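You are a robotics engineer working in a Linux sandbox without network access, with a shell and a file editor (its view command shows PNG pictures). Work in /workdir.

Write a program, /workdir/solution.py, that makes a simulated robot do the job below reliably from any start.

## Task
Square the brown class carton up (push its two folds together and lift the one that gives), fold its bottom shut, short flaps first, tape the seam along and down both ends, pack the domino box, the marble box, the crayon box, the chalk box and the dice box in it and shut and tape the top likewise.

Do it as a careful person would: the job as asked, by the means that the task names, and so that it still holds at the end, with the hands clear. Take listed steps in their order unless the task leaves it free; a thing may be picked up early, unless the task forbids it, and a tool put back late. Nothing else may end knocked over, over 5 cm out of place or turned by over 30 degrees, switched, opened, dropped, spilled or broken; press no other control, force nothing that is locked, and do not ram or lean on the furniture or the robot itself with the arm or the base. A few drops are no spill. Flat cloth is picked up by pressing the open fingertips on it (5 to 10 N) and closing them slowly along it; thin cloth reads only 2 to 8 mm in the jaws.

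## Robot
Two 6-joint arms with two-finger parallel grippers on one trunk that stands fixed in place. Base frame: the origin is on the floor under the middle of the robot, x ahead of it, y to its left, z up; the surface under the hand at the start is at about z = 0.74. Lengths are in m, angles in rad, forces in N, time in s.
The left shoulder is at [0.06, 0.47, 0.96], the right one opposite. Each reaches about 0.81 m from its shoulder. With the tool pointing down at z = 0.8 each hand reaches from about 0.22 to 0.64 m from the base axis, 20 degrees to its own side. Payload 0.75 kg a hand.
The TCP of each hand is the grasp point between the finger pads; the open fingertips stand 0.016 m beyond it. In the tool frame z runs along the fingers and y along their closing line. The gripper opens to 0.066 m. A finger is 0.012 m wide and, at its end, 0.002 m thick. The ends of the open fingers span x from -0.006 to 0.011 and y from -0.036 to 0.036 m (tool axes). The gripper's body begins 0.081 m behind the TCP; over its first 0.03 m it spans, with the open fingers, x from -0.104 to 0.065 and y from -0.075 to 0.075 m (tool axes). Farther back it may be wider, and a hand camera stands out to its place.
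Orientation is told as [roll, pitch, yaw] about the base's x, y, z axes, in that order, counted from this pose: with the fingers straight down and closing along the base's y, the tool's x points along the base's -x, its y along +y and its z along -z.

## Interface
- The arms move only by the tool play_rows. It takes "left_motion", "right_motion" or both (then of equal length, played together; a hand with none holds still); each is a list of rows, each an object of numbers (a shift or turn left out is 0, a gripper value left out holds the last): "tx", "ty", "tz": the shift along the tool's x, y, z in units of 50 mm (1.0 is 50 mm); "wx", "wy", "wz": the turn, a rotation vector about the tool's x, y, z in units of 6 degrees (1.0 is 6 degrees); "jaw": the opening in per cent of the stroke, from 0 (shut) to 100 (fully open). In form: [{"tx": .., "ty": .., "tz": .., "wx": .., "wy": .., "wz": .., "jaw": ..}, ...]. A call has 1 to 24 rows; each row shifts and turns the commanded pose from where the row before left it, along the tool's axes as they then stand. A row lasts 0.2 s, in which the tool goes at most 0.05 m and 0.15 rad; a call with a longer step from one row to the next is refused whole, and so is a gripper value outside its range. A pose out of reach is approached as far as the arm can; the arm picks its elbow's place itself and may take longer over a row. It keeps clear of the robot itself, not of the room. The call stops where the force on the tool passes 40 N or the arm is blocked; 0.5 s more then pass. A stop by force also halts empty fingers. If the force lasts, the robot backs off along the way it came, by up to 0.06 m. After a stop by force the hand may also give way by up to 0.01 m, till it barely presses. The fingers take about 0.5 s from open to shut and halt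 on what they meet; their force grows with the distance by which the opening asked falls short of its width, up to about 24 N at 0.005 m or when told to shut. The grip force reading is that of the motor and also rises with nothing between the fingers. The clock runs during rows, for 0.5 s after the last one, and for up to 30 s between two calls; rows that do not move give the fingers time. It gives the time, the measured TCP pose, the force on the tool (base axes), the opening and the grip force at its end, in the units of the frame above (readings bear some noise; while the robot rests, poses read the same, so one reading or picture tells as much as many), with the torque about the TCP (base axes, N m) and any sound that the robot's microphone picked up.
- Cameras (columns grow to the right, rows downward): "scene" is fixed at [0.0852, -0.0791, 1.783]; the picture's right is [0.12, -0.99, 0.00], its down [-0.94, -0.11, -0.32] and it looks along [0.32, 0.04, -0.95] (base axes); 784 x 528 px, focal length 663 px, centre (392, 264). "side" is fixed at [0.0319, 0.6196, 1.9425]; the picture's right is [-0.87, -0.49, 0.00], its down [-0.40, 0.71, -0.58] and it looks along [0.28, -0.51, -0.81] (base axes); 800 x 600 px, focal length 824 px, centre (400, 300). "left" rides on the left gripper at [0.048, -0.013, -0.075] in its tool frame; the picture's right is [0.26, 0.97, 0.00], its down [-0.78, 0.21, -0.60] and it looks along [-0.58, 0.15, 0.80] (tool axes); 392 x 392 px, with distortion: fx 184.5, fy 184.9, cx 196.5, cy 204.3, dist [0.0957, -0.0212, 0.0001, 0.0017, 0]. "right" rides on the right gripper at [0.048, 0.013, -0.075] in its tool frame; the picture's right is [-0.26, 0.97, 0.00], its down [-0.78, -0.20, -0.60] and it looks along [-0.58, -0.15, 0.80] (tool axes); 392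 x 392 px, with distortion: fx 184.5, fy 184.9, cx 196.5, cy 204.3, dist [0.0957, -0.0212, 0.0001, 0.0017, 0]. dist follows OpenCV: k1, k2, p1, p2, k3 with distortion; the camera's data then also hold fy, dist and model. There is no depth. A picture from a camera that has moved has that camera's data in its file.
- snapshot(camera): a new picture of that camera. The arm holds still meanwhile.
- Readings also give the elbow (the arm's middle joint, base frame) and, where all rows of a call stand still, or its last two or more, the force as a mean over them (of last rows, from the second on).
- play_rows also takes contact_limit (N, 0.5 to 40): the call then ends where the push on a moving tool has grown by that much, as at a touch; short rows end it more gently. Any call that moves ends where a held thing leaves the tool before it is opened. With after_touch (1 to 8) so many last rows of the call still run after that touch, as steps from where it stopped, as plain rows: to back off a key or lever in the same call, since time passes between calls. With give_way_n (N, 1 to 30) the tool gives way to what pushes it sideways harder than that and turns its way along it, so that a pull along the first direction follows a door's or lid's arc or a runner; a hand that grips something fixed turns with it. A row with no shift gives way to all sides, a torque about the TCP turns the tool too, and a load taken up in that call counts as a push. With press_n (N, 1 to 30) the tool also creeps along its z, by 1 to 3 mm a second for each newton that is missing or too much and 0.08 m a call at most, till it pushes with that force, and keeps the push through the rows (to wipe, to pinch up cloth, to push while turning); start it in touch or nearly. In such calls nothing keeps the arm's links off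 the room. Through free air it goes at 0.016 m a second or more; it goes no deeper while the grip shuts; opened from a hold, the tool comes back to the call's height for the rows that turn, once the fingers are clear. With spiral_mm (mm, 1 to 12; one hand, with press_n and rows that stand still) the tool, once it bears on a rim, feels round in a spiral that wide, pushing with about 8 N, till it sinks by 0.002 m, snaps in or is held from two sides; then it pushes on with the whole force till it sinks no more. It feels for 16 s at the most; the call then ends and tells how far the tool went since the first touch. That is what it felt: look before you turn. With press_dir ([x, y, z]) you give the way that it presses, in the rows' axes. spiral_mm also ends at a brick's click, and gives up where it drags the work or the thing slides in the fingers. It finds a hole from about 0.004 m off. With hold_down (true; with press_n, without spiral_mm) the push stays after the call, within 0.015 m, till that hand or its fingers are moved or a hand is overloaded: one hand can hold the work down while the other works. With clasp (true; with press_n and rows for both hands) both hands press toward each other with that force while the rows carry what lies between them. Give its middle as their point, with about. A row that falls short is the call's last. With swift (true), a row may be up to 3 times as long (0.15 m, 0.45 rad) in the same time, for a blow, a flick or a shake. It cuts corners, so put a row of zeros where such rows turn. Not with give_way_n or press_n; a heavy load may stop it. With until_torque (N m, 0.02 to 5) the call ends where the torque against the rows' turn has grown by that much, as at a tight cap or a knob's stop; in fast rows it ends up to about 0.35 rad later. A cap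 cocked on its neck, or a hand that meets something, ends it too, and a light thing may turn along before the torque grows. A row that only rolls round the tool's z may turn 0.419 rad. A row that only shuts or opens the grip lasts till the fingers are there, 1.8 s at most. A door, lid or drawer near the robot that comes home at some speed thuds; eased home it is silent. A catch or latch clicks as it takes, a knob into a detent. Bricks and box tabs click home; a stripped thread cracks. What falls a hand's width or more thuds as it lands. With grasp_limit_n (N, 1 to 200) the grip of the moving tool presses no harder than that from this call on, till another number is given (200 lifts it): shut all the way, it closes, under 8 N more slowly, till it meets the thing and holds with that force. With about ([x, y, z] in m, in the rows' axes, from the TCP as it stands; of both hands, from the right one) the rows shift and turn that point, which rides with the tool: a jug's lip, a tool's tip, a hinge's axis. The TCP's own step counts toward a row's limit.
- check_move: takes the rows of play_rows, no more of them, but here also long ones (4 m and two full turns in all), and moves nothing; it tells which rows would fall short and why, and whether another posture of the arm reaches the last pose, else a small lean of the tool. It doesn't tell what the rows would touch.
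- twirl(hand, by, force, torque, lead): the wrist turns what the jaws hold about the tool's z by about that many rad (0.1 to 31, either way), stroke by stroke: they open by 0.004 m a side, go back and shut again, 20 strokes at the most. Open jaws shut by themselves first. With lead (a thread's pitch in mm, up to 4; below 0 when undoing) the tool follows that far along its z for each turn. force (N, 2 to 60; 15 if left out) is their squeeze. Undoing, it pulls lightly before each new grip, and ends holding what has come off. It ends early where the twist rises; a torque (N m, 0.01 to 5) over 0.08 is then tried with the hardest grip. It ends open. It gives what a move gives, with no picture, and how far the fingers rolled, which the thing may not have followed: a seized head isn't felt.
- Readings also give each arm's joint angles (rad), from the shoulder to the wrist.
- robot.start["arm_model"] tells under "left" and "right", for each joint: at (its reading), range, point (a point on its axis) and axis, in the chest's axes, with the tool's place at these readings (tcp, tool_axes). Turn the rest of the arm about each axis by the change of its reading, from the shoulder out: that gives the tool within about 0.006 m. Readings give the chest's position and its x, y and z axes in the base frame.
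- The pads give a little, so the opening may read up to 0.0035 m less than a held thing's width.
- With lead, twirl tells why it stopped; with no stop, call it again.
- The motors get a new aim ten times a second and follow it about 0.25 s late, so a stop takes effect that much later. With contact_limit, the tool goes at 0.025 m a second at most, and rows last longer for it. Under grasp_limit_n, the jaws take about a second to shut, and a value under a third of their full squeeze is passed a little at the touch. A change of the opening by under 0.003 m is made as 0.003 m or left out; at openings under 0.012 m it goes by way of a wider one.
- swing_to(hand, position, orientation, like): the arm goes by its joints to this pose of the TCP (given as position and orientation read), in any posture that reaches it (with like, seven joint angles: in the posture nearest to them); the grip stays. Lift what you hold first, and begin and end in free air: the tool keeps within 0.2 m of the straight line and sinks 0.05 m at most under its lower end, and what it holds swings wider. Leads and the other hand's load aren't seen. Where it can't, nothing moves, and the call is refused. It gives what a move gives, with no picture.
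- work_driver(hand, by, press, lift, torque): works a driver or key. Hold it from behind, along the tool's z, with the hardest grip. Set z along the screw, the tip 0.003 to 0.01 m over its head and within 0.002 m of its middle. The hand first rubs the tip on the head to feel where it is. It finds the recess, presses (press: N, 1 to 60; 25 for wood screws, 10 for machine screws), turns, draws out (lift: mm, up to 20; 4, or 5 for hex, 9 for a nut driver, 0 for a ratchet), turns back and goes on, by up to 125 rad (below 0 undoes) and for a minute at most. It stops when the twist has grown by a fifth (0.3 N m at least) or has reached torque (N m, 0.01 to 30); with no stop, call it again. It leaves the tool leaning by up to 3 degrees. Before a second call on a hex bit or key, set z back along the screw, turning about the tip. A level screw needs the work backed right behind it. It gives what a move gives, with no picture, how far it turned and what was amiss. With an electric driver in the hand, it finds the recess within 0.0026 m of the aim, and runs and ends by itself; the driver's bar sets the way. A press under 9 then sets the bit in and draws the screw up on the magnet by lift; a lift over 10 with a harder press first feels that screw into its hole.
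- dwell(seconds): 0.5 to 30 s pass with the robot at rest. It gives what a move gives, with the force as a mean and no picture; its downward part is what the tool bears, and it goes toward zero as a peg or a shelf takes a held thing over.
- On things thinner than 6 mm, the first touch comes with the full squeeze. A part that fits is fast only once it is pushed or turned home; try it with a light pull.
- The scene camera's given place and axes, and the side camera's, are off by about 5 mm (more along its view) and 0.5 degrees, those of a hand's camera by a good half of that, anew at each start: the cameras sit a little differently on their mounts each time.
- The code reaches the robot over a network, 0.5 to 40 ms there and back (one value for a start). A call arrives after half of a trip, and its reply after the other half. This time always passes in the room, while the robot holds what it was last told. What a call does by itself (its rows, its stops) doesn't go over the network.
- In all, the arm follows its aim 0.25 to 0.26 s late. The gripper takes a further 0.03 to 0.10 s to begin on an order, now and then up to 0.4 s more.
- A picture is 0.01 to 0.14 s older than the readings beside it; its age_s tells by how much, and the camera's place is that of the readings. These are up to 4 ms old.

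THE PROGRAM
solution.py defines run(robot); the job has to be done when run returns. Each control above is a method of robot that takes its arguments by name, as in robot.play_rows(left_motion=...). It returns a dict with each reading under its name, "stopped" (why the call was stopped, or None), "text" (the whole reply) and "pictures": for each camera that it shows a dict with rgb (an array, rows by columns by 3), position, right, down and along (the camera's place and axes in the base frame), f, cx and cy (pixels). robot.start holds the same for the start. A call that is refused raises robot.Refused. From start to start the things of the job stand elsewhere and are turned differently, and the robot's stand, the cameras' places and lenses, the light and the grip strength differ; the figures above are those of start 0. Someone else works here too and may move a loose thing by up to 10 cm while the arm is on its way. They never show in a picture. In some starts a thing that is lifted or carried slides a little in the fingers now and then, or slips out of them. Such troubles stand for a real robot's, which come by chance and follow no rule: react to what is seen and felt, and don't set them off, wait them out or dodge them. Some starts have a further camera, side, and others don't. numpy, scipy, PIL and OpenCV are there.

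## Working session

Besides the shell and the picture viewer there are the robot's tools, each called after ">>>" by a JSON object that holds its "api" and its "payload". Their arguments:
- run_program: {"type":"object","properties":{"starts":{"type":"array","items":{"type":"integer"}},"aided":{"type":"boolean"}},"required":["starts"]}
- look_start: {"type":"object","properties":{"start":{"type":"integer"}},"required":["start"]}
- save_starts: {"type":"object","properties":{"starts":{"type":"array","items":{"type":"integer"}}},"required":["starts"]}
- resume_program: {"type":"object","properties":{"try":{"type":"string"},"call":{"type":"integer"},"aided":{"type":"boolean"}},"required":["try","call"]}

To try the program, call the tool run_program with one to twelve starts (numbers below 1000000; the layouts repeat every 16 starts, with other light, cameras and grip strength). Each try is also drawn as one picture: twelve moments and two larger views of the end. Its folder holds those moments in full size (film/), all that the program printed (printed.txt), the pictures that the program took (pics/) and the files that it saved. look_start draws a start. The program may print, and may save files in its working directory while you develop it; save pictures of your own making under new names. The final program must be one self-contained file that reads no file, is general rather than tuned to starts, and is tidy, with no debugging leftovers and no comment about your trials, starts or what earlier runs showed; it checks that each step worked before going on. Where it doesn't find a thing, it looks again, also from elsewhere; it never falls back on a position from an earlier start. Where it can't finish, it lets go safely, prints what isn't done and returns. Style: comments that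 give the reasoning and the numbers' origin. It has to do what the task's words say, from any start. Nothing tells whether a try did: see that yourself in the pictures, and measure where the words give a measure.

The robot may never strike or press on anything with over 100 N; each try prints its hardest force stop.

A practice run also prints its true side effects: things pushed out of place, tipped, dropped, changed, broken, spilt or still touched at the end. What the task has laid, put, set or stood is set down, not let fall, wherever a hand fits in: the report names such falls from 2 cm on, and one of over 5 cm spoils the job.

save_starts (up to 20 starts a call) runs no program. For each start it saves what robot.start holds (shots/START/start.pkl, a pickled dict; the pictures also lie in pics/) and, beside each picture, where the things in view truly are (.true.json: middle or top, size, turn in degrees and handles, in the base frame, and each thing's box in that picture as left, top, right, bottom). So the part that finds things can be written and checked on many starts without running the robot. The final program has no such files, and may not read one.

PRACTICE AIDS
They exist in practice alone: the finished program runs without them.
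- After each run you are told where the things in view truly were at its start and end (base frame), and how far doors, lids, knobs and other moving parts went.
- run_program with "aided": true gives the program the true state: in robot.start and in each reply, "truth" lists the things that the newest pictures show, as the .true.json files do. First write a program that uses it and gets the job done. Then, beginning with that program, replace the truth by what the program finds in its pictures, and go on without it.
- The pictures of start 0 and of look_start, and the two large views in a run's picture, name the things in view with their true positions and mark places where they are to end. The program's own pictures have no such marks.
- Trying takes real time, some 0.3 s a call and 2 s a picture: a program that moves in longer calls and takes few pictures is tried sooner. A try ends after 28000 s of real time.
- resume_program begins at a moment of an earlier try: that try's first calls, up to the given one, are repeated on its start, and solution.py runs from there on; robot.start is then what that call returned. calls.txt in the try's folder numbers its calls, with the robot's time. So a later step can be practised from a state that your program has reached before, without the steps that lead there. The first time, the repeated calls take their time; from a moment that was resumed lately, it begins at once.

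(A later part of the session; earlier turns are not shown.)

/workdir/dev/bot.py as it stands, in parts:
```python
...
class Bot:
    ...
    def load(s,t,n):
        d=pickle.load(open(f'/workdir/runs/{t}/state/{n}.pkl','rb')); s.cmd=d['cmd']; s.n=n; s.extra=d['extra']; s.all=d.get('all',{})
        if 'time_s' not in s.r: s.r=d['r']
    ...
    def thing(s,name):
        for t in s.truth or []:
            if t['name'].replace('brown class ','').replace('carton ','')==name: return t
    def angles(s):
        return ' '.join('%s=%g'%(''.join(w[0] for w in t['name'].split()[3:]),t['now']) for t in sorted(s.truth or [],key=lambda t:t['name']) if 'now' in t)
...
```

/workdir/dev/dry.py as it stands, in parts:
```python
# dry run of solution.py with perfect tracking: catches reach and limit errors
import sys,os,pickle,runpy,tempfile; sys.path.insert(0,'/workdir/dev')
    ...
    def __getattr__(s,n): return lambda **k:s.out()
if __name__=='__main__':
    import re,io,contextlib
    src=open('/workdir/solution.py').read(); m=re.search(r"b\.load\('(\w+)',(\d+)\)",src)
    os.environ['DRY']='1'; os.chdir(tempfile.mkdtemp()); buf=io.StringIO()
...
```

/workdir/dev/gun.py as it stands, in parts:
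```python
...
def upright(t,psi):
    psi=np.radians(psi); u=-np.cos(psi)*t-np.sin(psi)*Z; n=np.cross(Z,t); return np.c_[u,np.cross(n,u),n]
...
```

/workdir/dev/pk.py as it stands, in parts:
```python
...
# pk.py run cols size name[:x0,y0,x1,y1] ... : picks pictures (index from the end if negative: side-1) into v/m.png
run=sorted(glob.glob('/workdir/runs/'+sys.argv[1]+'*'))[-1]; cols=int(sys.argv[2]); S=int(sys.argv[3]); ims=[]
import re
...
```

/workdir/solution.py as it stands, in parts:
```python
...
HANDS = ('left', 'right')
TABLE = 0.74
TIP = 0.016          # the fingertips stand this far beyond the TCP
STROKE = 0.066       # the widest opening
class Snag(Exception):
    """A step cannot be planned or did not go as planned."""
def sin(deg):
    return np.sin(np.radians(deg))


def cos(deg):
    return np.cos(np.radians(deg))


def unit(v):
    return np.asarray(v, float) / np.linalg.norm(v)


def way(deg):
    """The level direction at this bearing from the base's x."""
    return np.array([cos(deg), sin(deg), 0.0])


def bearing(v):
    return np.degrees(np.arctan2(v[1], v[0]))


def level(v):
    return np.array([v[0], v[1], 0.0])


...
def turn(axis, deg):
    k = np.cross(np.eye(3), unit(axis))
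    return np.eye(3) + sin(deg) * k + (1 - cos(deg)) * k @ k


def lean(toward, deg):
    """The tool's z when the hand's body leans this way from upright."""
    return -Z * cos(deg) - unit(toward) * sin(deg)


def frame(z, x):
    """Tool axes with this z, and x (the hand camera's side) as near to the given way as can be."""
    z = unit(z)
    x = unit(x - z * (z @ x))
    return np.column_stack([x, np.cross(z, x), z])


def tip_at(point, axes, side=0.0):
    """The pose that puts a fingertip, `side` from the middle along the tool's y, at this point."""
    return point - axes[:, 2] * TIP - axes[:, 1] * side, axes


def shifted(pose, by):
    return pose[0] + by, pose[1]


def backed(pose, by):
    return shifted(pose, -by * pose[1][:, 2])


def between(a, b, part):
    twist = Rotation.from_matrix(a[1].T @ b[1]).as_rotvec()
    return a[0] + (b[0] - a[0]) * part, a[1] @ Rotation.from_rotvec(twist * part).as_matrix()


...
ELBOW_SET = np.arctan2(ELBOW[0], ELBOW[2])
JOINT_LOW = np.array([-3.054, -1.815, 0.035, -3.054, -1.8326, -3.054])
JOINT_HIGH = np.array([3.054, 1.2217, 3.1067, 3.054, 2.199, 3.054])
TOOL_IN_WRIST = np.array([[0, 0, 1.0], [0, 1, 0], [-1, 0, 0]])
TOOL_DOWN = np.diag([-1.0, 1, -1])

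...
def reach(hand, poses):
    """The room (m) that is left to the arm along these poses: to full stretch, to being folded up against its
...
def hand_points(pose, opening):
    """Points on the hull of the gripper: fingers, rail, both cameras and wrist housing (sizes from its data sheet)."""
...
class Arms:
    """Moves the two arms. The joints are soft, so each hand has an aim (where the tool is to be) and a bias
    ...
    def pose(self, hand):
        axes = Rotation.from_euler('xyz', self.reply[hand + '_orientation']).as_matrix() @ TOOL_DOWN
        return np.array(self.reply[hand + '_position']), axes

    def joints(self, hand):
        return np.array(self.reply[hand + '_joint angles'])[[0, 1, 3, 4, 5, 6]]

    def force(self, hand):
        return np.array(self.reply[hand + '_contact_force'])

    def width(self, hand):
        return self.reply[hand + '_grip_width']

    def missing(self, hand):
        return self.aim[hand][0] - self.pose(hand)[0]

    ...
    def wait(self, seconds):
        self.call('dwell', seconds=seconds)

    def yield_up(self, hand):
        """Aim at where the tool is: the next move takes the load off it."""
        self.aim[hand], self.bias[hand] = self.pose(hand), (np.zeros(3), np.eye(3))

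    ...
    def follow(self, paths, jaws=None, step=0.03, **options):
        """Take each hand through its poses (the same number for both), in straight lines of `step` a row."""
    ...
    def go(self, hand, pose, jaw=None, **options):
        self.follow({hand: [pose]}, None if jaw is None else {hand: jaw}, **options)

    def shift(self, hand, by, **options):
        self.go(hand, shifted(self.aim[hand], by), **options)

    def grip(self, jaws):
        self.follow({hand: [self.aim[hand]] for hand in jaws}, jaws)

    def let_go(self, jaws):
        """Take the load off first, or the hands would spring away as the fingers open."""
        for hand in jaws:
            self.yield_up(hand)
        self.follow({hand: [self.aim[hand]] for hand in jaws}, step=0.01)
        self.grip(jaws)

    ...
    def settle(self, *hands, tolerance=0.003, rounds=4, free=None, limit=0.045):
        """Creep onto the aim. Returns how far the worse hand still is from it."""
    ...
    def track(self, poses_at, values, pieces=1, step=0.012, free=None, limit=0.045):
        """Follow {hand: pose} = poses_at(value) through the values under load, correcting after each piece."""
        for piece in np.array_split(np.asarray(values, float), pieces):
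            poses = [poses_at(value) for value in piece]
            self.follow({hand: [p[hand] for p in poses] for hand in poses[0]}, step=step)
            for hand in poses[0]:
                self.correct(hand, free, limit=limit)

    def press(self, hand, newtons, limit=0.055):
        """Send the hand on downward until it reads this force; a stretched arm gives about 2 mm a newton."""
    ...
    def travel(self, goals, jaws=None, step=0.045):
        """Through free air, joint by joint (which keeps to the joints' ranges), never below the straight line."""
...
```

View /workdir/v/m.png

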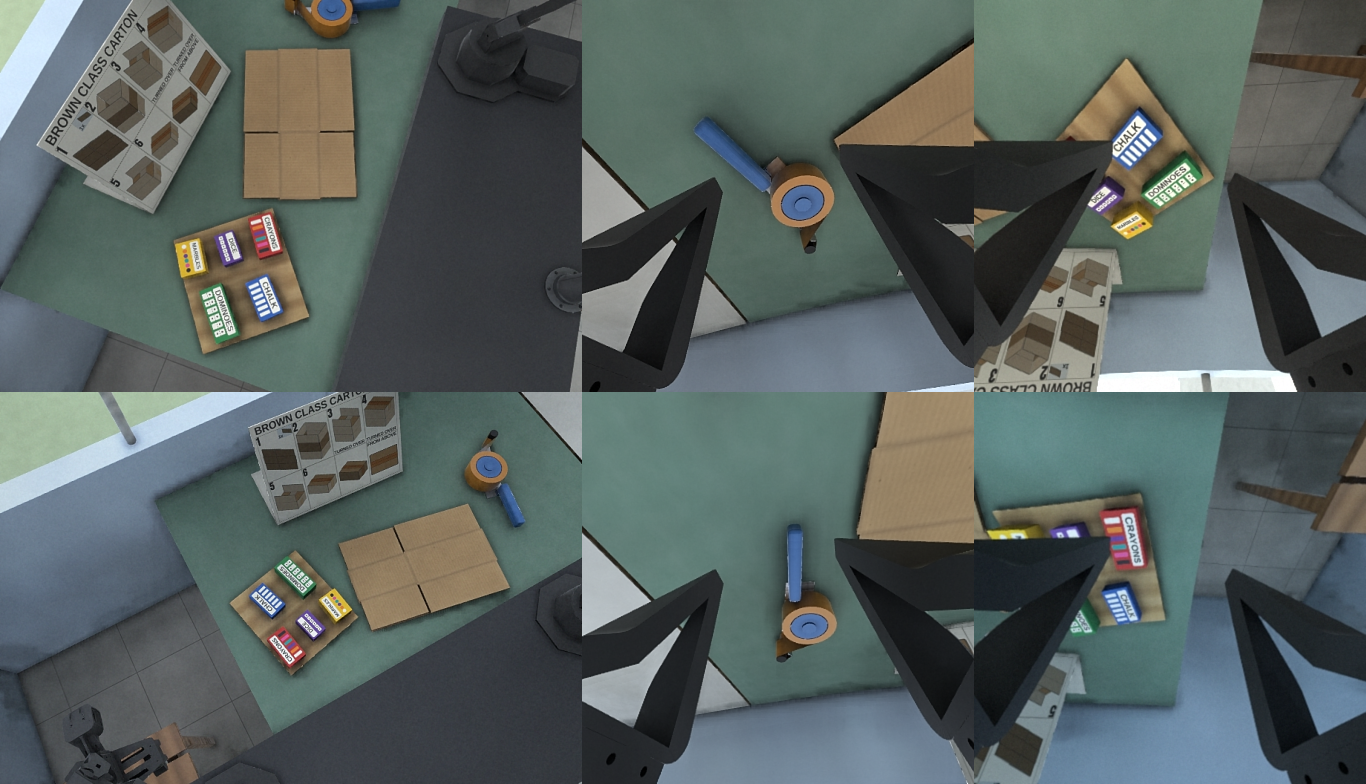

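```bash
cd /workdir; cat > src/20_things.py <<'E'


# ---------------------------------------------------------------- the things of the job
# The carton, between the middles of its walls; its flaps are a little shorter than half its width.
LENGTH, WIDTH, WALL, FLAP = 0.243, 0.174, 0.101, 0.083
RIM_ON_FLAPS = TABLE + FLAP + WALL + 0.003     # height of the upper hinges while it stands on its lower flaps
RIM_ON_BOTTOM = TABLE + WALL + 0.005           # and while it stands on its shut bottom
ENDS, SIDES = ('left', 'right'), ('near', 'far')
BOXES = {'domino': (0.115, 0.05, 0.036), 'marble': (0.075, 0.054, 0.038), 'crayon': (0.095, 0.055, 0.028),
         'chalk': (0.088, 0.052, 0.026), 'dice': (0.07, 0.044, 0.032)}
BOARD = (0.24, 0.26, 0.009)


@dataclass
class Block:
    """Something that stands on the table; `top` is the middle of its top face."""
    top: np.ndarray
    yaw: float
    length: float
    width: float

    def distance(self, points):
        local = (points - self.top) @ turn(Z, self.yaw)
        out = np.column_stack([np.abs(local[:, :2]) - (self.length / 2, self.width / 2), local[:, 2]])
        return (np.linalg.norm(np.maximum(out, 0), axis=1) + np.minimum(out.max(axis=1), 0)).min()


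# The work stays between the deck that the arms stand on and the distance at which they no longer reach the table.
BOUNDS = {'deck': Block(np.array([0.0, 0.0, 0.835]), 0, 0.4, 2), 'beyond': Block(np.array([0.84, 0.0, 1.1]), 0, 0.4, 2)}


def outline(corners, count=10):
    """Points along the edges of a polygon."""
    corners = np.asarray(corners)
    return np.concatenate(np.linspace(corners, np.roll(corners, 1, axis=0), count, endpoint=False))


@dataclass
class Blank:
    """The carton as it lies: flat, or opened to a tube by `corner`. `middle` is the middle of the long wall on
    the table, u runs along that wall to the right fold, and `ahead` from the bottom flaps to the top flaps."""
    middle: np.ndarray
    yaw: float
    corner: float = 0.0

    @property
    def u(self):
        return way(self.yaw)

    @property
    def ahead(self):
        return way(self.yaw + 90)

    def at(self, u, ahead=0.0, z=0.0):
        return self.middle + u * self.u + ahead * self.ahead + Z * (TABLE + z)

    def footprint(self):
        left, right, deep = -LENGTH / 2, LENGTH / 2 + WIDTH, WALL / 2 + FLAP
        return outline([self.at(left, -deep), self.at(right, -deep), self.at(right, deep), self.at(left, deep)], 16)


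@dataclass
class Carton:
    """The carton as it stands. u runs from its left end to its right end, n from its near side to its far side.
    `flaps` holds how far each upper flap leans in from upright."""
    middle: np.ndarray
    yaw: float
    rim: float
    corner: float = 90.0
    flaps: dict = field(default_factory=lambda: dict.fromkeys(ENDS + SIDES, 0.0))

    @property
    def u(self):
        return way(self.yaw)

    @property
    def n(self):
        return way(self.yaw + 90)

    def at(self, u, n=0.0, z=0.0):
        return self.middle + u * self.u + n * self.n + Z * (self.rim + z)

    def hinge(self, wall):
        """The middle of a flap's hinge, the way out of the carton there and the hinge's direction."""
        across, sign = way(self.yaw + self.corner), 1 if wall in ('right', 'far') else -1
        if wall in ENDS:      # the short flaps hang a card's thickness lower, to go under the long ones
            return self.at(sign * LENGTH / 2, z=-0.004), sign * np.cross(across, Z), across
        return self.at(0) + sign * WIDTH / 2 * across, sign * self.n, self.u

    def on_flap(self, wall, angle, radius, along=0.0, off=0.0):
        """A point of a flap bent in by `angle`, lifted off its outer face by `off`."""
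        hinge, out, axis = self.hinge(wall)
        return hinge + along * axis + radius * (Z * cos(angle) - out * sin(angle)) + off * (out * cos(angle) + Z * sin(angle))

    def corners(self):
        across = WIDTH / 2 * way(self.yaw + self.corner)
        return np.array([self.at(u * LENGTH / 2) + n * across for u, n in ((-1, -1), (1, -1), (1, 1), (-1, 1))])

    def footprint(self):
        return outline(self.corners() + Z * (TABLE - self.rim))


# The tape gun in its own axes (along the handle to the head, to the reel's side, across), from its roller's middle.
GUN_HANDLE, GUN_REEL = np.array([-0.235, 0.034, 0.0]), np.array([-0.117, 0.06, 0.0])
GUN_THICK, REEL_RADIUS = 0.058, 0.053
# The hand takes the handle close behind the reel, leaning back so that its body clears the reel.
GUN_GRIP, GUN_GRIP_AXES = GUN_HANDLE + (0.038, 0.0, -0.01), frame(lean(-X, 46), X)


@dataclass
class Gun:
    """The tape gun as it lies on its side."""
    handle: np.ndarray
    yaw: float

    def pose(self):
        return self.handle - turn(Z, self.yaw) @ GUN_HANDLE, turn(Z, self.yaw)

    def blocks(self):
        roller, axes = self.pose()
        top = Z * GUN_THICK / 2
        return {'gun': Block(roller + axes @ (-0.145, 0.02, 0) + top, self.yaw, 0.31, 0.05),
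                'reel': Block(roller + axes @ GUN_REEL + top, self.yaw, 1.8 * REEL_RADIUS, 2 * REEL_RADIUS)}


def holding(gun_pose):
    """The pose of the hand that holds the gun in this pose."""
    return gun_pose[0] + gun_pose[1] @ GUN_GRIP, gun_pose[1] @ GUN_GRIP_AXES
E
cat > src/30_poses.py <<'E'


# ---------------------------------------------------------------- where the hands go
PARKED = {'left': (np.array([0.22, 0.55, 1.12]), TOOL_DOWN), 'right': (np.array([0.22, -0.62, 1.12]), TOOL_DOWN)}
ROOM = 0.025         # room that is enough, in reach and around things: more than the arms' and cameras' errors
FINGER = STROKE / 2


def roomiest(options, room, what, enough=ROOM, least=0.0):
    """The first option that leaves enough room, or else the one that leaves most."""
    best, most = None, least
    for option in options:
        found = room(option, most)
        if found >= enough:
            return option
        if found > most:
            best, most = option, found
    if best is None:
        raise Snag(f'there is no room to {what}')
    return best


def least_of(rooms, floor):
    """The least of some rooms, which are worked out only while the result can still beat `floor`."""
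    least = np.inf
    for room in rooms:
        least = min(least, room)
        if least <= floor:
            break
    return least


def stop_pose(blank, gap, slant):
    """Shut fingers on the table at the left fold. They lean back so that the rising wall clears the hand."""
    return tip_at(blank.at(-LENGTH / 2 - gap), frame(lean(-blank.u + slant * blank.ahead, 28 + 8 * abs(slant)), -blank.ahead))


def lifter_pose(blank, corner, radius, gap=0.0):
    """Open fingers side by side against the short wall that rises from the right fold."""
    point = blank.at(LENGTH / 2 + radius * cos(corner) + gap, z=radius * sin(corner))
    return tip_at(point, frame(lean(blank.u, 12), blank.u))


def pinch_pose(carton, side, along, tilt, angle):
    """Fingers astride a long flap that stands at `angle`, the hand tilted in its plane toward the right end."""
    point = carton.on_flap(side, angle, FLAP - 0.02, along)
    up = unit(point - carton.on_flap(side, angle, 0, along))
    return point, frame(-up * cos(tilt) - carton.u * sin(tilt), -carton.u)


def haul_poses(carton):
    """Each hand holds a long flap at the corner that is nearest to its own shoulder."""
    return {'left': pinch_pose(carton, 'far', -0.09, -40, carton.flaps['far']),
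            'right': pinch_pose(carton, 'near', 0.085, 5, carton.flaps['near'])}


def end_pusher_pose(carton, end, angle):
    """The fingertips of the hand of that end behind its short flap."""
    body = lean(-carton.u, 40) if end == 'left' else lean(carton.u, 5)
    return tip_at(carton.on_flap(end, angle, 0.062, off=0.007), frame(body, -carton.u))


def span_pose(carton, z):
    """Open fingers that hold both short flaps down, leaning out of the way of the far flap and the left hand."""
    axes = frame(-Z - 0.4 * carton.u + 0.27 * carton.n, -carton.n)
    return tip_at(carton.at(-0.052, -0.005, z), axes, FINGER * np.sign(axes[:, 1] @ -carton.u))


def folder_pose(carton, angle):
    """The left hand's hold on the far flap, tilted so far that the hand passes the left end as it folds the flap."""
    return pinch_pose(carton, 'far', -0.095, -50, angle)


def side_pusher_pose(carton, angle):
    """One open finger behind the near flap; the other passes over it and comes down on the far flap."""
    axes = turn(carton.u, 25 * np.clip(1 - angle / 85, 0, 1)) @ frame(lean(carton.u, 10), -carton.u)
    return tip_at(carton.on_flap('near', angle, WIDTH / 2 - FINGER + 0.002, 0.02, 0.004), axes,
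                  FINGER * np.sign(axes[:, 1] @ -carton.n))


def straddle_pose(carton):
    """One finger on each long flap, with the seam between them, at the left end and leaning away from the gun."""
    return tip_at(carton.at(-0.075, z=0.001), frame(lean(-carton.u, 45), -carton.u))


def anchor_pose(carton):
    """Both fingers on the far flap, leaning away from the seam so that the gun passes."""
    out = unit(carton.n - 0.7 * carton.u)
    return tip_at(carton.at(-0.025, 0.062, 0.001), frame(lean(out, 48), carton.n))


def gun_pose(carton, u, z, tilt, n=0.0):
    """The gun upright over the seam with its roller at (u, n, z), the handle raised by `tilt` from the left end."""
    along = carton.u * cos(tilt) - Z * sin(tilt)
    return carton.at(u, n, z), np.column_stack([along, np.cross(-carton.n, along), -carton.n])
E
cat > src/40_job.py <<'E'


# ---------------------------------------------------------------- the job
class Job:
    def __init__(self, robot):
        self.arms = Arms(robot)
        self.eyes = Eyes(self.arms)
        self.things = dict(BOUNDS)      # what the hands and the carton have to keep clear of
        self.blank = self.carton = self.gun = None

    def clearance(self, points, but=()):
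        return min(thing.distance(points) for name, thing in self.things.items() if name not in but)

    def hand_room(self, hand, poses, opening=STROKE):
        return min(reach(hand, poses), self.clearance(np.vstack([hand_points(pose, opening) for pose in poses]), ['beyond']))

    def park(self, *hands):
        self.arms.travel({hand: PARKED[hand] for hand in hands or HANDS}, dict.fromkeys(HANDS, 100))

    def arrive(self, goals, jaws, back=0.06, tolerance=0.003):
        """Travel to a little behind the goals, take out the arms' errors there, and go in along the fingers."""
        self.arms.travel({hand: backed(pose, back) for hand, pose in goals.items()}, jaws)
        self.arms.settle(*goals, rounds=2, tolerance=tolerance)
        self.arms.follow({hand: [pose] for hand, pose in goals.items()}, step=0.02)
        self.arms.settle(*goals, rounds=2, tolerance=tolerance)

    def withdraw(self, *hands, by=0.07):
        for hand in hands:
            self.arms.yield_up(hand)
        self.arms.follow({hand: [backed(self.arms.aim[hand], by)] for hand in hands}, step=0.02)

    def pinch(self, *hands):
        self.arms.grip(dict.fromkeys(hands, 0))
        for hand in hands:
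            if not 0.0012 < self.arms.width(hand) < 0.008:
                raise Snag(f'the {hand} hand has no flap in its fingers')

    def survey(self):
        self.park()
        self.things.update(self.eyes.goods())
        self.gun = self.eyes.gun()
        self.things.update(self.gun.blocks())

    # -------------------------------------------------------- squaring up
    def stop_slant(self, blank):
        return max((0, -0.5, 0.5), key=lambda slant: min(ROOM, self.hand_room('left', [stop_pose(blank, 0.016, slant)], 0)))

    def room_to_square(self, blank, floor=-1):
        def rooms():
            yield self.clearance(blank.footprint())
            yield self.hand_room('right', [lifter_pose(blank, 0, WIDTH, 0.02), lifter_pose(blank, 92, 0.15)])
            yield self.hand_room('left', [stop_pose(blank, 0.016, self.stop_slant(blank))], 0)
            yield self.clearance(hand_points(backed(self.tube_pinch(replace(blank, corner=60), 0, 10), 0.05), STROKE))
        return least_of(rooms(), floor)

    def make_room(self):
        """Slide the flat carton to where both folds can be reached and it can rise freely."""
        blank = self.blank = self.eyes.blank()
        if self.room_to_square(blank) > 0.8 * ROOM:
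            return
        grid = itertools.product(np.arange(0.38, 0.5, 0.015), np.arange(-0.26, 0.0, 0.01), range(-110, -69, 5))
        places = sorted((Blank(np.array([x, y, 0]), yaw) for x, y, yaw in grid),
                        key=lambda b: np.linalg.norm(b.footprint() - blank.footprint()))
        goal = roomiest(places, self.room_to_square, 'square the carton')
        self.note('slide', blank, goal, self.room_to_square(blank), self.room_to_square(goal))

        def presser(part):
            # The fingertips hold better on card than the card does on the table, so it follows them.
            at = Blank(blank.middle + part * (goal.middle - blank.middle), blank.yaw + part * (goal.yaw - blank.yaw))
            return {'right': tip_at(at.at(0.09, z=0.009), frame(lean(at.u, 5), -at.ahead))}

        self.arrive({'right': shifted(presser(0)['right'], 0.01 * Z)}, {'right': 100})
        self.arms.go('right', presser(0)['right'], step=0.006)
        self.arms.press('right', 12)
        self.arms.track(presser, np.linspace(0, 1, 7)[1:], pieces=3, free=Z)
        self.arms.settle('right', rounds=2, free=Z)
        self.withdraw('right')
        self.park('right')
        self.blank = self.eyes.blank()

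    def square(self):
        """The left hand stops one fold, the right hand pushes the other one toward it and lifts it as it gives."""
        arms, blank = self.arms, self.blank
        slant = self.stop_slant(blank)
        goals = {'left': stop_pose(blank, 0.016, slant), 'right': lifter_pose(blank, 0, WIDTH, 0.018)}
        arms.travel({hand: shifted(pose, 0.09 * Z) for hand, pose in goals.items()}, {'left': 0, 'right': 100})
        arms.follow({hand: [shifted(pose, 0.025 * Z)] for hand, pose in goals.items()})
        arms.settle(*HANDS, rounds=2)
        arms.follow({hand: [shifted(pose, 0.001 * Z)] for hand, pose in goals.items()}, step=0.008)
        arms.press('left', 8)
        arms.press('right', 3)
        slack = arms.force('right') @ blank.u
        for _ in range(14):
            arms.shift('right', -0.006 * blank.u, step=0.006)
            self.note('push', arms.force('right') @ blank.u - slack, arms.missing('right') @ blank.u, arms.force('left') @ blank.u)
            if arms.force('right') @ blank.u - slack > 11:
                break
        else:
            raise Snag('the folds were not felt between the hands')
        # The right fingers now tell where the carton is; their pads' inner faces stand 0.006 m off the TCP.
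        tip = arms.pose('right')[0] + TIP * arms.pose('right')[1][:, 2]
        blank = replace(blank, middle=blank.middle + blank.u * ((tip - blank.at(LENGTH / 2 + WIDTH + 0.003)) @ blank.u))
        arms.bias['right'] = np.zeros(3), arms.bias['right'][1]
        arms.follow({'right': [lifter_pose(blank, corner, 0.16, gap) for corner, gap in ((6, -0.008), (12, -0.01), (20, -0.008))]},
                    step=0.004)
        self.check('lift')
        arms.track(lambda corner: {'right': lifter_pose(blank, corner, 0.15, 0.008)}, range(30, 93, 6), pieces=3)
        arms.wait(10)
        self.check('up')
        arms.follow({'right': [lifter_pose(blank, corner, 0.15, 0.008) for corner in (80, 70, 60, 50)]
                     + [lifter_pose(blank, 50, 0.2, 0.02)]}, step=0.012)
        self.withdraw('left', by=0.1)
        arms.shift('right', 0.1 * Z)
        self.park()
        self.blank = self.eyes.tube(replace(blank, corner=60))
        if self.blank.corner < 35:
            raise Snag('the carton has not opened')

    @staticmethod
    def tube_pinch(tube, tilt, bend):
        """Fingers astride the uppermost bottom flap of the lying tube, straight above its centre of weight."""
        hinge = tube.at(WIDTH / 2 * cos(tube.corner), -WALL / 2, 0.002 + WIDTH * sin(tube.corner))
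        up = Z * sin(bend) - tube.ahead * cos(bend)
        return hinge + up * (FLAP - 0.022), frame(-up * cos(tilt) - tube.u * sin(tilt), tube.u)

    def room_to_shear(self, carton, floor=-1):
        shapes = [carton, replace(carton, corner=135)]

        def rooms():
            yield self.clearance(np.vstack([shape.footprint() for shape in shapes]))
            for hand in HANDS:
                yield reach(hand, [backed(haul_poses(carton)[hand], 0.05)] + [haul_poses(shape)[hand] for shape in shapes])
        return least_of(rooms(), floor)

    def stand_up(self):
        """Take the tube by a bottom flap and stand it on its top flaps, so that the bottom is uppermost."""
        arms, tube = self.arms, self.blank
        along = -WIDTH / 2 * cos(tube.corner)

        def path(option):
            tilt, bend, carton = option
            start = self.tube_pinch(tube, tilt, bend)
            point, axes = pinch_pose(carton, 'far', along, tilt, -bend)
            end = point, axes @ turn(Z, 180)
            poses = [start]
            for part in np.linspace(0, 1, 9):
                point, axes = between(start, end, part)
                # The tube's lowest edge swings through below the hand and has to stay over the table.
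                hang = (1.7 * FLAP + WALL) * sin(90 * part) + WIDTH * sin(tube.corner) * cos(90 * part)
                poses.append((point + Z * max(0.025, TABLE + hang + 0.03 - point[2]), axes))
            return poses + [end]

        def room(option, floor):
            def rooms():
                yield self.room_to_shear(option[2], floor)
                poses = path(option)
                yield self.hand_room('right', [backed(poses[0], 0.05)] + poses + [backed(poses[-1], 0.04)])
            return least_of(rooms(), floor)

        grid = itertools.product((0, 10, 20), (15, 30, 0), (-60, -75, -45), (0.4, 0.38, 0.42), (-0.16, -0.19, -0.13, -0.22))
        option = roomiest(((tilt, bend, Carton(np.array([x, y, 0]), yaw, RIM_ON_FLAPS, tube.corner))
                           for bend, tilt, yaw, x, y in grid), room, 'stand the carton up')
        self.note('stand', option, room(option, -1))
        poses = path(option)
        # The flap is still level when the fingers take it.
        start = self.tube_pinch(tube, option[0], 0)[0], poses[0][1]
        arms.travel({'right': shifted(backed(start, 0.06), 0.09 * Z)}, {'right': 100})
        arms.go('right', backed(start, 0.06))
        arms.settle('right', rounds=2)
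        arms.go('right', start, step=0.02)
        arms.settle('right', rounds=2)
        self.pinch('right')
        self.check('pinched')
        arms.follow({'right': poses[1:-1]}, step=0.025)
        arms.settle('right', rounds=2)
        self.check('hanging')
        arms.go('right', poses[-1], step=0.008)
        arms.settle('right', rounds=2, free=Z)
        arms.let_go({'right': 100})
        self.withdraw('right', by=0.05)
        self.park('right')
        self.carton = self.eyes.carton(option[2])

    def take_hold(self):
        self.arrive(haul_poses(self.carton), dict.fromkeys(HANDS, 100), back=0.055, tolerance=0.005)
        self.pinch(*HANDS)

    def haul(self, goal, lift=0.0, pieces=2):
        """With both long flaps in hand, bring the carton to the goal's place, corner angle and flap angles."""
        start = self.carton

        def poses(part):
            def mix(a, b):
                return a + part * (b - a)
            flaps = {wall: mix(start.flaps[wall], goal.flaps[wall]) for wall in goal.flaps}
            return haul_poses(Carton(mix(start.middle, goal.middle), mix(start.yaw, goal.yaw),
                                     start.rim + lift * min(1, 4 * part, 4 - 4 * part), mix(start.corner, goal.corner), flaps))

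        self.arms.track(poses, np.linspace(0, 1, 9)[1:], pieces, limit=0.025)
        self.carton = goal

    def spread_and_leave(self):
        """Bend the long flaps outward, out of the way; card keeps about half of a bend."""
        self.haul(replace(self.carton, flaps={**self.carton.flaps, 'near': -45, 'far': -45}))
        self.check('spread')
        self.haul(replace(self.carton, flaps={**self.carton.flaps, 'near': -18, 'far': -18}), pieces=1)
        self.arms.settle(*HANDS, rounds=2, limit=0.025)
        self.arms.let_go(dict.fromkeys(HANDS, 100))
        self.withdraw(*HANDS, by=0.05)
        self.park()
        self.carton = self.eyes.carton(self.carton)

    def room_to_shut(self, carton, floor=-1):
        def rooms():
            yield self.clearance(carton.footprint())
            yield reach('left', [folder_pose(carton, 62), straddle_pose(carton), anchor_pose(carton),
                                 end_pusher_pose(carton, 'left', 115)])
            yield reach('right', [end_pusher_pose(carton, 'right', -15), span_pose(carton, 0.06)])
            yield reach('right', [holding(gun_pose(carton, *place)) for place in (
                (0.15, 0.0, 100), (0.1, 0.02, 62), (-0.15, 0.02, 50), (-0.11, -0.06, 30))])
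        return least_of(rooms(), floor)

    def bench(self, rim):
        """The place at which the carton is shut and taped: both hands and the gun have to reach it."""
        grid = itertools.product(np.arange(0.35, 0.44, 0.01), np.arange(-0.24, -0.09, 0.01), range(-50, -19, 5))
        places = sorted(grid, key=lambda p: np.hypot(p[0] - 0.39, p[1] + 0.15) + abs(p[2] + 33) / 500)
        best = roomiest((Carton(np.array([x, y, 0]), yaw, rim) for x, y, yaw in places), self.room_to_shut, 'shut the carton')
        self.note('bench', best, self.room_to_shut(best))
        return best

    def true_up(self):
        """The creases spring back to a slant. Pulled as far past square and kept there, they settle near square."""
        self.take_hold()
        self.haul(replace(self.carton, corner=137), pieces=3)
        self.arms.settle(*HANDS, rounds=1, limit=0.025)
        self.check('sheared')
        self.arms.wait(30)
        self.haul(replace(self.carton, corner=90))
        self.haul(replace(self.bench(RIM_ON_FLAPS), flaps=self.carton.flaps), lift=0.012)
        self.spread_and_leave()

    # -------------------------------------------------------- shutting
    def fold_short_flaps(self):
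        """Both at once, so that the two pushes cancel and the light carton stays where it is."""
        arms, carton = self.arms, self.carton

        def poses(angle):
            return {end: end_pusher_pose(carton, end, angle) for end in ENDS}

        self.arrive(poses(min(carton.flaps[end] for end in ENDS) - 15), dict.fromkeys(HANDS, 50))
        arms.track(poses, range(-5, 116, 10), pieces=5)
        arms.settle(*HANDS, rounds=2)
        self.check('short in')
        arms.wait(30)
        arms.track(poses, (100, 80, 60, 45))
        self.withdraw(*HANDS, by=0.05)
        self.park()
        self.carton = self.eyes.carton(replace(carton, flaps={**carton.flaps, 'left': 68, 'right': 68}))

    def fold_long_flaps(self):
        """A long flap jams on short flaps that have sprung up, so the right hand holds those down until the far flap
        is over them. That flap is turned in the left hand's grip, since a push would only shove the carton along."""
        arms, carton = self.arms, self.carton
        self.arrive({'right': span_pose(carton, 0.05)}, {'right': 100}, back=0.03)
        arms.go('right', span_pose(carton, -0.008), step=0.012)
        arms.settle('right', rounds=2)
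        self.arrive({'left': folder_pose(carton, carton.flaps['far'])}, {'left': 100})
        self.pinch('left')
        self.check('span')
        arms.track(lambda angle: {'left': folder_pose(carton, angle)}, np.linspace(carton.flaps['far'], 64, 10)[1:], pieces=3,
                   limit=0.025)
        self.check('far in')
        self.withdraw('right', by=0.12)
        first = carton.flaps['near'] - 15
        self.arrive({'right': side_pusher_pose(carton, first)}, {'right': 100}, back=0.05)
        arms.track(lambda angle: {'right': side_pusher_pose(carton, angle)}, np.linspace(first, 68, 10)[1:], pieces=4)
        self.check('near in')
        arms.grip({'left': 60})
        self.withdraw('left')
        arms.track(lambda angle: {'right': side_pusher_pose(carton, angle)}, (78, 88), pieces=2, free=Z)
        arms.press('right', 7)
        self.check('flat')
        self.arrive({'left': shifted(straddle_pose(carton), 0.015 * Z)}, {'left': 100}, back=0.04)
        arms.go('left', straddle_pose(carton), step=0.006)
        arms.press('left', 13)
        arms.settle('left', rounds=2, free=Z)
        self.withdraw('right', by=0.1)
        self.park('right')
        self.carton = self.eyes.carton(replace(carton, flaps=dict.fromkeys(carton.flaps, 90.0)))

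    def steps(self):
        return [self.survey, self.make_room, self.square, self.stand_up, self.true_up, self.fold_short_flaps, self.fold_long_flaps]
E
cat > dev/tail.py <<'E'


# ================================================================ development only
import os, pickle, time, traceback
np.set_printoptions(precision=3, suppress=True, linewidth=200)
LOG = open('log.txt', 'w', buffering=1)
COUNT = [0]
def fmt(a):
    if isinstance(a, (float, np.floating)): return '%.3f' % a
    if isinstance(a, Carton): return 'C(%.3f,%.3f y%.1f c%.0f %s)' % (*a.middle[:2], a.yaw, a.corner, ' '.join('%s%.0f' % (k[0].upper(), v) for k, v in a.flaps.items()))
    if isinstance(a, Blank): return 'B(%.3f,%.3f y%.1f c%.0f)' % (*a.middle[:2], a.yaw, a.corner)
    if isinstance(a, tuple): return '(' + ' '.join(map(fmt, a)) + ')'
    return str(a)
def note(*a): print(COUNT[0], *map(fmt, a), file=LOG)
_call = Arms.call
def call(self, name, **k):
    reply = _call(self, name, **k); COUNT[0] += 1
    for l in reply['text'].split('\n'):
        if not l.startswith(('left_', 'right_', 'chest', 'time_s', 'taken', 'left joints allow', 'right joints allow', 'stops so far')) and l: note('  !!', l[:200])
    return reply
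Arms.call = call
Job.note = staticmethod(note)

class Truth:
    "what the truth lists of the newest pictures say"
    def __init__(s, arms): s.arms = arms; s.all = {}; s.take(arms.reply)
    def take(s, r):
        new = {t['name'].replace('brown class carton ', ''): t for t in r.get('truth') or []}; s.all.update(new); return new
    def look(s, cams=('scene', 'side'), tag=None):
        T = {}; pics = {}
        for c in cams:
            try: r = s.arms.call('snapshot', camera=c)
            except s.arms.robot.Refused: continue
            T.update(s.take(r)); pics[c] = r['pictures'][c]
        if tag and not os.environ.get('DRY'):
            os.makedirs('looks', exist_ok=True)
            pickle.dump(dict(truth=T, pictures={k: {a: b for a, b in p.items() if a != 'rgb'} for k, p in pics.items()}, call=COUNT[0], tag=tag,
                             poses={h: s.arms.pose(h) for h in HANDS}, widths={h: s.arms.width(h) for h in HANDS}), open('looks/%d.pkl' % COUNT[0], 'wb'))
        return T
    @staticmethod
    def walls(T):
        "centre of each wall and the carton's own axes u (left->right wall) and a (to the top flaps)"
        W = {}; u = a = d = None
        for w in ('front', 'back', 'left', 'right'):
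            for e, sg in (('bottom', 1), ('top', -1)):
                t = T.get(f'{w} {e} flap')
                if t:
                    ax = np.array(t['axis'])
                    if w == 'front': u = -sg * ax
                    if w == 'back': u = sg * ax
                    if w == 'left': d = sg * ax
                    if w == 'right': d = -sg * ax
            t = T.get(w + ' wall')
            if t: a = -np.array(t['axis'])
        if a is None and u is not None and d is not None: a = unit(np.cross(d, u))
        if a is None: return None
        for w in ('front', 'back', 'left', 'right'):
            for e, sg in (('bottom', 1), ('top', -1)):
                t = T.get(f'{w} {e} flap')
                if t: W[w] = np.array(t['pivot']) + sg * a * (0.0505 if w in ('front', 'back') else 0.047)
            t = T.get(w + ' wall')
            if t: W[w] = np.array(t['centre'])
        th = [t['now'] if w != 'back' else 180 - t['now'] for w in ('left', 'right', 'back') for t in [T.get(w + ' wall')] if t]
        th = np.mean(th) if th else np.degrees(np.arccos(np.clip(unit(u) @ unit(d), -1, 1)))
        if 'left' in W and 'right' in W: u = W['right'] - W['left']
        if u is None: u = turn(a, th) @ d
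        u = unit(u); d = turn(a, -th) @ u
        off = dict(front=-WIDTH / 2 * d, back=WIDTH / 2 * d, left=-LENGTH / 2 * u, right=LENGTH / 2 * u)
        return np.mean([W[w] - off[w] for w in W], axis=0), u, d, a, th
    def state(s, T):
        got = s.walls(T)
        if got is None: return None
        m, u, d, a, th = got
        if abs(a[2]) < 0.7: return Blank(level(m - WIDTH / 2 * d), bearing(u), th)
        e = 'bottom' if a[2] < 0 else 'top'; names = dict(left='left', right='right', near='front', far='back')
        if np.cross(u, d)[2] < 0: d = -d; th = 180 - th; names.update(near='back', far='front')
        if u @ way(-45) < 0: u = -u; names = dict(left='right', right='left', near=names['far'], far=names['near'])
        return Carton(level(m), bearing(u), m[2] + WALL / 2, th, {k: T.get(f'{w} {e} flap', {}).get('now', np.nan) for k, w in names.items()})

def check(self, tag):
    if os.environ.get('DRY'): return
    T = TRUTH[0].look(tag=tag); c = TRUTH[0].state(T); a = self.arms
    note('==', tag, 't=%.0f' % a.reply['time_s'], c, 'rim %.3f' % c.rim if isinstance(c, Carton) else '',
         *['%s miss %s F %s w %.4f' % (h[0], (a.missing(h) * 1000).round().astype(int), a.force(h).round().astype(int), a.width(h)) for h in HANDS if np.linalg.norm(a.aim[h][0] - PARKED[h][0]) > 0.02])
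Job.check = check

class TrueEyes:
    def __init__(s, arms): s.arms = arms
    def look(s, tag):
        T = TRUTH[0].look(tag=tag); c = TRUTH[0].state(T); note('eyes', tag, c); return c
    def goods(s):
        T = TRUTH[0]; T.look(tag='goods'); out = {}
        for n, size in BOXES.items():
            t = T.all[n + ' box']; out[n] = Block(np.array(t['centre']) + Z * size[2] / 2, t['yaw'], *size[:2])
        t = T.all.get('goods board')
        if t: out['board'] = Block(np.array(t['centre']) + Z * 0.005, t['yaw'], *BOARD[:2])
        return out
    def gun(s):
        T = TRUTH[0]
        if 'blue tape gun' not in T.all:
            s.arms.travel({'right': (np.array([0.36, -0.56, 1.0]), TOOL_DOWN)}); T.look(['right'], tag='gun'); s.arms.travel({'right': PARKED['right']})
        t = T.all['blue tape gun']; return Gun(np.array(t['handles'][0]), t['yaw'])
    def blank(s): return replace(s.look('blank'), corner=0)
    def tube(s, guess): return s.look('tube') or guess
    def carton(s, guess):
        c = s.look('carton')
        if not isinstance(c, Carton): raise Snag('not standing')
        c.flaps = {k: guess.flaps[k] if np.isnan(v) else v for k, v in c.flaps.items()}; c.rim = guess.rim
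        return c
if 'Eyes' not in globals(): Eyes = TrueEyes
TRUTH = [None]

def run(robot):
    job = Job(robot); TRUTH[0] = Truth(job.arms); first = 0
    def state():
        return dict(job={k: (type(v).__name__, v) for k, v in vars(job).items() if k not in ('arms', 'eyes')}, arms={k: v for k, v in vars(job.arms).items() if k not in ('robot', 'reply')},
                    eyes={k: v for k, v in vars(job.eyes).items() if k != 'arms'}, reply={k: v for k, v in job.arms.reply.items() if k != 'pictures'}, count=COUNT[0], all=TRUTH[0].all)
    class P(pickle.Pickler):
        def persistent_id(s, o): return (type(o).__name__, vars(o)) if type(o).__name__ in ('Block', 'Blank', 'Carton', 'Gun', 'Camera') else None
    class U(pickle.Unpickler):
        def persistent_load(s, p): o = object.__new__(globals()[p[0]]); vars(o).update(p[1]); return o
    if RESUME:
        first = RESUME[1]; d = U(open('/workdir/runs/%s/state/%d.pkl' % RESUME, 'rb')).load()
        vars(job).update({k: v[1] for k, v in d['job'].items()}); vars(job.arms).update(d['arms']); vars(job.eyes).update(d['eyes']); job.arms.reply = d['reply']; COUNT[0] = d['count']; TRUTH[0].all = d['all']
    os.makedirs('state', exist_ok=True)
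    for i, step in list(enumerate(job.steps()))[first:LAST]:
        P(open('state/%d.pkl' % i, 'wb')).dump(state()); note('#### step', i, getattr(step, '__name__', ''), 't=%.0f' % job.arms.reply['time_s']); t0 = time.process_time()
        try: step()
        except Exception as e:
            note('FAILED', repr(e), ' < '.join('%s:%d' % (f.name, f.lineno) for f in traceback.extract_tb(e.__traceback__)[::-1])); job.check('failed'); print('failed', i, repr(e)); return
    P(open('state/%d.pkl' % (i + 1), 'wb')).dump(state()); note('#### end', i + 1)
E
cat > dev/build.py <<'E'
# build.py [run step] [-l last] : src/*.py + dev/tail.py -> solution.py ; prints the call to resume from
import sys,glob,re
a=sys.argv[1:]; last=None
if '-l' in a: i=a.index('-l'); last=int(a[i+1]); del a[i:i+2]
res=None
if a:
    run=sorted(glob.glob('/workdir/runs/'+a[0]+'*'))[-1].split('/')[-1]; res=(run,int(a[1]))
    for l in open(f'/workdir/runs/{run}/log.txt'):
        if re.match(r'\d+ #### (step|end) %s\b'%a[1],l): print('resume',run,'call',l.split()[0])
s=''.join(open(f).read() for f in sorted(glob.glob('/workdir/src/*.py')))+open('/workdir/dev/tail.py').read()+f'\nRESUME={res!r}\nLAST={last!r}\n'
open('/workdir/solution.py','w').write(s); compile(s,'solution.py','exec')
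E
cat > dev/dry2.py <<'E'
# dry run of the built solution.py on all layouts with perfect arms and eyes that confirm the guess
import sys,os,pickle,json,glob,tempfile,time,numpy as np
os.environ['DRY']='1'; src=open('/workdir/solution.py').read(); LAY=json.load(open('/workdir/dev/layouts.json'))
def dry(s):
    os.chdir(tempfile.mkdtemp()); G={'__name__':'sol'}; exec(compile(src,'solution.py','exec'),G); G['RESUME']=None
    from scipy.spatial.transform import Rotation as Rot
    L=LAY[str(s)]; H=G['HANDS']
    class Fake:
        class Refused(Exception): pass
        def __init__(f):
            f.r=dict(pickle.load(open(f'/workdir/shots/{s}/start.pkl','rb'))); f.start=dict(f.r)
            f.cmd={h:(np.array(f.r[h+'_position']),Rot.from_euler('xyz',f.r[h+'_orientation']).as_matrix()@G['TOOL_DOWN']) for h in H}; f.n=0
        def out(f): return dict(f.r,text='',stopped=None)
        def play_rows(f,**k):
            for h in H:
                for r in k.get(h+'_motion') or []:
                    p,R=f.cmd[h]; p=p+R@np.array([r[x] for x in ('tx','ty','tz')])*0.05; R=R@Rot.from_rotvec(np.radians(6)*np.array([r[x] for x in ('wx','wy','wz')])).as_matrix(); f.cmd[h]=p,R
                    q0=np.array(f.r[h+'_joint angles'])[[0,1,3,4,5,6]]; q=G['inverse'](h,(p,R),q0)
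                    if np.abs(q-q0).max()>0.5 or (q<G['JOINT_LOW']).any() or (q>G['JOINT_HIGH']).any(): G['note']('JUMP',h,q0,q)
                    f.r[h+'_joint angles']=list(np.insert(q,2,0)); f.r[h+'_position']=list(p); f.r[h+'_orientation']=list(Rot.from_matrix(R@G['TOOL_DOWN']).as_euler('xyz'))
                    if 'jaw' in r: f.r[h+'_grip_width']=max(0.003,r['jaw']*0.00066)
                f.n+=1; f.r[h+'_contact_force']=[0,-30.*(f.n//2%8==0),30]
            f.r['time_s']+=0.5+0.2*len(next(iter(k.values())))
            return f.out()
        def dwell(f,seconds): f.r['time_s']+=seconds; return f.out()
    class E:
        def __init__(e,arms): e.b=None
        def goods(e):
            o={n:G['Block'](np.array([*L[n][:2],0.749+z[2]]),L[n][2],*z[:2]) for n,z in G['BOXES'].items()}
            o['board']=G['Block'](np.array([*L['board'][:2],0.749]),L['board'][2],0.24,0.26); return o
        def gun(e): return G['Gun'](np.array([*L['gun'][:2],0.769]),L['gun'][2])
        def blank(e): return SL[0] if SL else G['Blank'](np.array([*L['carton'][:2],0]),L['carton'][2])
        def tube(e,g): return G['replace'](e.blank(),corner=60)
        def carton(e,g): return g
    SL=[]; n0=G['note']
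    def note(*a):
        if a[0]=='slide': SL.append(a[2])
        if a[0]!='push': n0(*a)
    G['Job'].note=staticmethod(note); G['Eyes']=E; t=time.time(); G['run'](Fake())
    ls=open('log.txt').read().split('\n'); print(s,'%.0fs'%(time.time()-t),' | '.join(l.split(' ',1)[1].replace(' L0 R0 N0 F0','') for l in ls if l and '####' not in l)[:int(os.environ.get('W',420))])
for s in (map(int,sys.argv[1:]) if sys.argv[1:] else range(16)): dry(s)
E
python3 dev/build.py
```

```text
(no output)
```

```bash
cd /workdir; python3 - <<'E'
import json,glob,numpy as np
G={1:(335,100,356,158),2:(368,112,327,177),3:(303,127,326,187),4:(316,114,328,176),5:(374,126,387,186),6:(332,104,322,170),7:(304,117,303,181),8:(320,102,322,165),10:(356,128,367,190),11:(327,121,305,183),13:(310,96,308,160),14:(330,146,327,207),15:(313,137,308,203)}
def R(a): a=np.radians(a); return np.array([[np.cos(a),-np.sin(a)],[np.sin(a),np.cos(a)]])
out={}
for s in range(16):
    T={}
    for f in glob.glob(f'shots/{s}/pics/*.true.json'): T.update({t['name']:t for t in json.load(open(f))['things']})
    L={n:[*T[n+' box']['centre'][:2],T[n+' box']['yaw']] for n in ('domino','marble','crayon','chalk','dice') if n+' box' in T}
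    t=T['brown class carton inside']; L['carton']=[*(np.array(t['top'][:2])+R(t['yaw'])@[0,0.0445]),t['yaw']]
    b=T.get('goods board')
    L['board']=[*b['centre'][:2],b['yaw']] if b else [*np.mean([L[n][:2] for n in L if n!='carton'],0),L['domino'][2]+90]
    if s in G:
        hx,hy,ex,ey=G[s]; cam=np.array(json.load(open(f'shots/{s}/pics/000_scene.json'))['position']); k=(cam[2]-0.798)/(cam[2]-0.745)
        hub=cam[:2]+(np.array([0.9-hy/330,0.45-hx/330])-cam[:2])*k; yaw=np.degrees(np.arctan2(ex-hx,ey-hy))-7
        L['gun']=[*(hub-R(yaw)@[0.118,0.026]),yaw]
    else:
        c,yaw={0:((0.452,-0.559),10),9:((0.426,-0.561),26),12:((0.494,-0.569),-14)}[s]; L['gun']=[*(c-R(yaw)@[0.0934,0.017]),yaw]
    out[s]=L; print(s,len(L),bool(b),np.round(L['gun'],2),np.round(cam,2) if s in G else '',end='; ')
json.dump(out,open('dev/layouts.json','w'))
E
echo; python3 dev/dry2.py
```

```text
0 8 True [ 0.36 -0.59 10.  ] ; 1 8 False [ 0.48 -0.59 12.9 ] [0.51 0.17 2.02]; 2 8 False [  0.43  -0.57 -39.24] [-0.03  0.24  1.89]; 3 8 False [ 0.39 -0.48 13.97] [0.22 0.46 1.92]; 4 8 False [ 0.42 -0.51  3.95] [0.   0.37 2.24]; 5 8 False [ 0.39 -0.68  5.23] [0.32 0.18 2.  ]; 6 8 False [  0.45  -0.51 -15.62] [0.19 0.28 1.93]; 7 8 False [ 0.41 -0.46 -7.9 ] [0.11 0.17 2.14]; 8 8 False [ 0.45 -0.49 -5.18] [0.11 0.4  1.89]; 9 8 True [ 0.35 -0.62 26.  ] ; 10 8 True [ 0.4  -0.62  3.06] [0.54 0.17 1.74]; 11 8 True [  0.41  -0.48 -26.54] [0.34 0.09 1.77]; 12 8 False [  0.4   -0.56 -14.  ] ; 13 8 True [ 0.47 -0.47 -8.79] [0.05 0.3  2.08]; 14 8 True [ 0.32 -0.53 -9.82] [ 0.17 -0.14  1.76]; 15 8 True [  0.35  -0.48 -11.33] [ 0.19 -0.16  1.8 ]; 
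0 4s slide B(0.387,-0.092 y-76.0 c0) B(0.470,-0.090 y-95.0 c0) 0.017 0.018 | stand (30 10 C(0.380,-0.130 y-75.0 c60)) 0.019 | bench C(0.390,-0.150 y-35.0 c90) 0.035
1 5s slide B(0.469,-0.177 y-106.0 c0) B(0.470,-0.150 y-95.0 c0) 0.003 0.019 | stand (30 10 C(0.380,-0.160 y-75.0 c60)) 0.005 | JUMP right [ 0.859 -0.135  2.29  -1.775  0.258  0.613] [ 0.828 -0.144  2.225 -1.216  0.205  0.057] | JUMP right [ 0.828 -0.144  2.225 -1.216  0.205  0.057] [ 0.797 -0.144  2.154 -0.608  0.234 -0.545] | bench C(0.390,-0.150 y-35.0 c90) 0.035
2 4s slide B(0.398,-0.167 y-92.0 c0) B(0.395,-0.160 y-80.0 c0) 0.012 0.017 | stand (0 10 C(0.380,-0.220 y-45.0 c60)) 0.003 | bench C(0.390,-0.150 y-35.0 c90) 0.035
3 4s slide B(0.429,-0.060 y-119.0 c0) B(0.470,-0.030 y-100.0 c0) -0.031 0.017 | stand (30 10 C(0.380,-0.130 y-75.0 c60)) 0.016 | bench C(0.390,-0.150 y-35.0 c90) 0.035
4 3s slide B(0.433,-0.125 y-82.0 c0) B(0.425,-0.090 y-95.0 c0) -0.015 0.017 | stand (30 10 C(0.380,-0.190 y-60.0 c60)) 0.012 | bench C(0.390,-0.150 y-35.0 c90) 0.035
5 4s slide B(0.368,-0.253 y-68.0 c0) B(0.455,-0.190 y-85.0 c0) -0.001 0.018 | stand (0 10 C(0.380,-0.220 y-45.0 c60)) 0.003 | bench C(0.390,-0.150 y-35.0 c90) 0.035
6 4s slide B(0.426,-0.073 y-87.0 c0) B(0.470,-0.070 y-90.0 c0) 0.017 0.022 | stand (30 10 C(0.380,-0.130 y-75.0 c60)) 0.016 | JUMP right [ 0.939  0.002  2.136 -1.729  0.262  0.581] [ 0.894 -0.013  2.046 -0.901  0.222 -0.236] | JUMP right [ 0.894 -0.013  2.046 -0.901  0.222 -0.236] [ 0.85  -0.011  1.943 -0.278  0.325 -0.842] | bench C(0.390,-0.150 y-35.0 c90) 0.035
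7 4s slide B(0.358,-0.093 y-81.0 c0) B(0.470,-0.040 y-95.0 c0) 0.007 0.018 | stand (30 10 C(0.380,-0.130 y-75.0 c60)) 0.019 | bench C(0.390,-0.150 y-35.0 c90) 0.035
8 3s slide B(0.438,-0.160 y-100.0 c0) B(0.440,-0.130 y-105.0 c0) -0.008 0.017 | stand (30 10 C(0.380,-0.190 y-60.0 c60)) 0.012 | bench C(0.390,-0.150 y-35.0 c90) 0.035
9 3s slide B(0.410,-0.146 y-70.0 c0) B(0.395,-0.150 y-95.0 c0) 0.004 0.017 | stand (15 10 C(0.380,-0.160 y-75.0 c60)) 0.005 | bench C(0.390,-0.150 y-35.0 c90) 0.035
10 4s slide B(0.470,-0.203 y-63.0 c0) B(0.380,-0.200 y-85.0 c0) -0.083 0.017 | stand (0 10 C(0.380,-0.220 y-45.0 c60)) 0.003 | bench C(0.390,-0.150 y-35.0 c90) 0.035
11 4s slide B(0.430,-0.120 y-102.0 c0) B(0.380,-0.110 y-95.0 c0) 0.006 0.015 | stand (15 10 C(0.380,-0.160 y-75.0 c60)) 0.005 | bench C(0.390,-0.150 y-35.0 c90) 0.035
12 4s slide B(0.396,-0.161 y-101.0 c0) B(0.380,-0.170 y-80.0 c0) 0.005 0.015 | stand (0 10 C(0.380,-0.220 y-45.0 c60)) 0.003 | bench C(0.370,-0.180 y-35.0 c90) 0.019
13 4s slide B(0.411,-0.038 y-62.0 c0) B(0.470,-0.030 y-90.0 c0) -0.028 0.022 | stand (30 10 C(0.380,-0.130 y-75.0 c60)) 0.019 | JUMP right [ 0.991  0.074  2.043 -1.617  0.305  0.493] [ 0.944  0.053  1.963 -0.937  0.267 -0.177] | JUMP right [ 0.944  0.053  1.963 -0.937  0.267 -0.177] [ 0.896  0.049  1.87  -0.366  0.352 -0.731] | bench C(0.390,-0.150 y-35.0 c90) 0.035
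14 3s slide B(0.387,-0.141 y-107.0 c0) B(0.410,-0.130 y-95.0 c0) -0.028 0.015 | stand (30 10 C(0.380,-0.190 y-60.0 c60)) 0.009 | JUMP right [ 0.956 -0.212  2.281 -1.155  0.282 -0.008] [ 0.906 -0.212  2.21  -0.65   0.294 -0.526] | bench C(0.390,-0.150 y-35.0 c90) 0.027
15 4s slide B(0.442,-0.091 y-98.0 c0) B(0.410,-0.070 y-95.0 c0) 0.003 0.017 | stand (30 10 C(0.380,-0.190 y-60.0 c60)) 0.009 | bench C(0.390,-0.150 y-35.0 c90) 0.035
```

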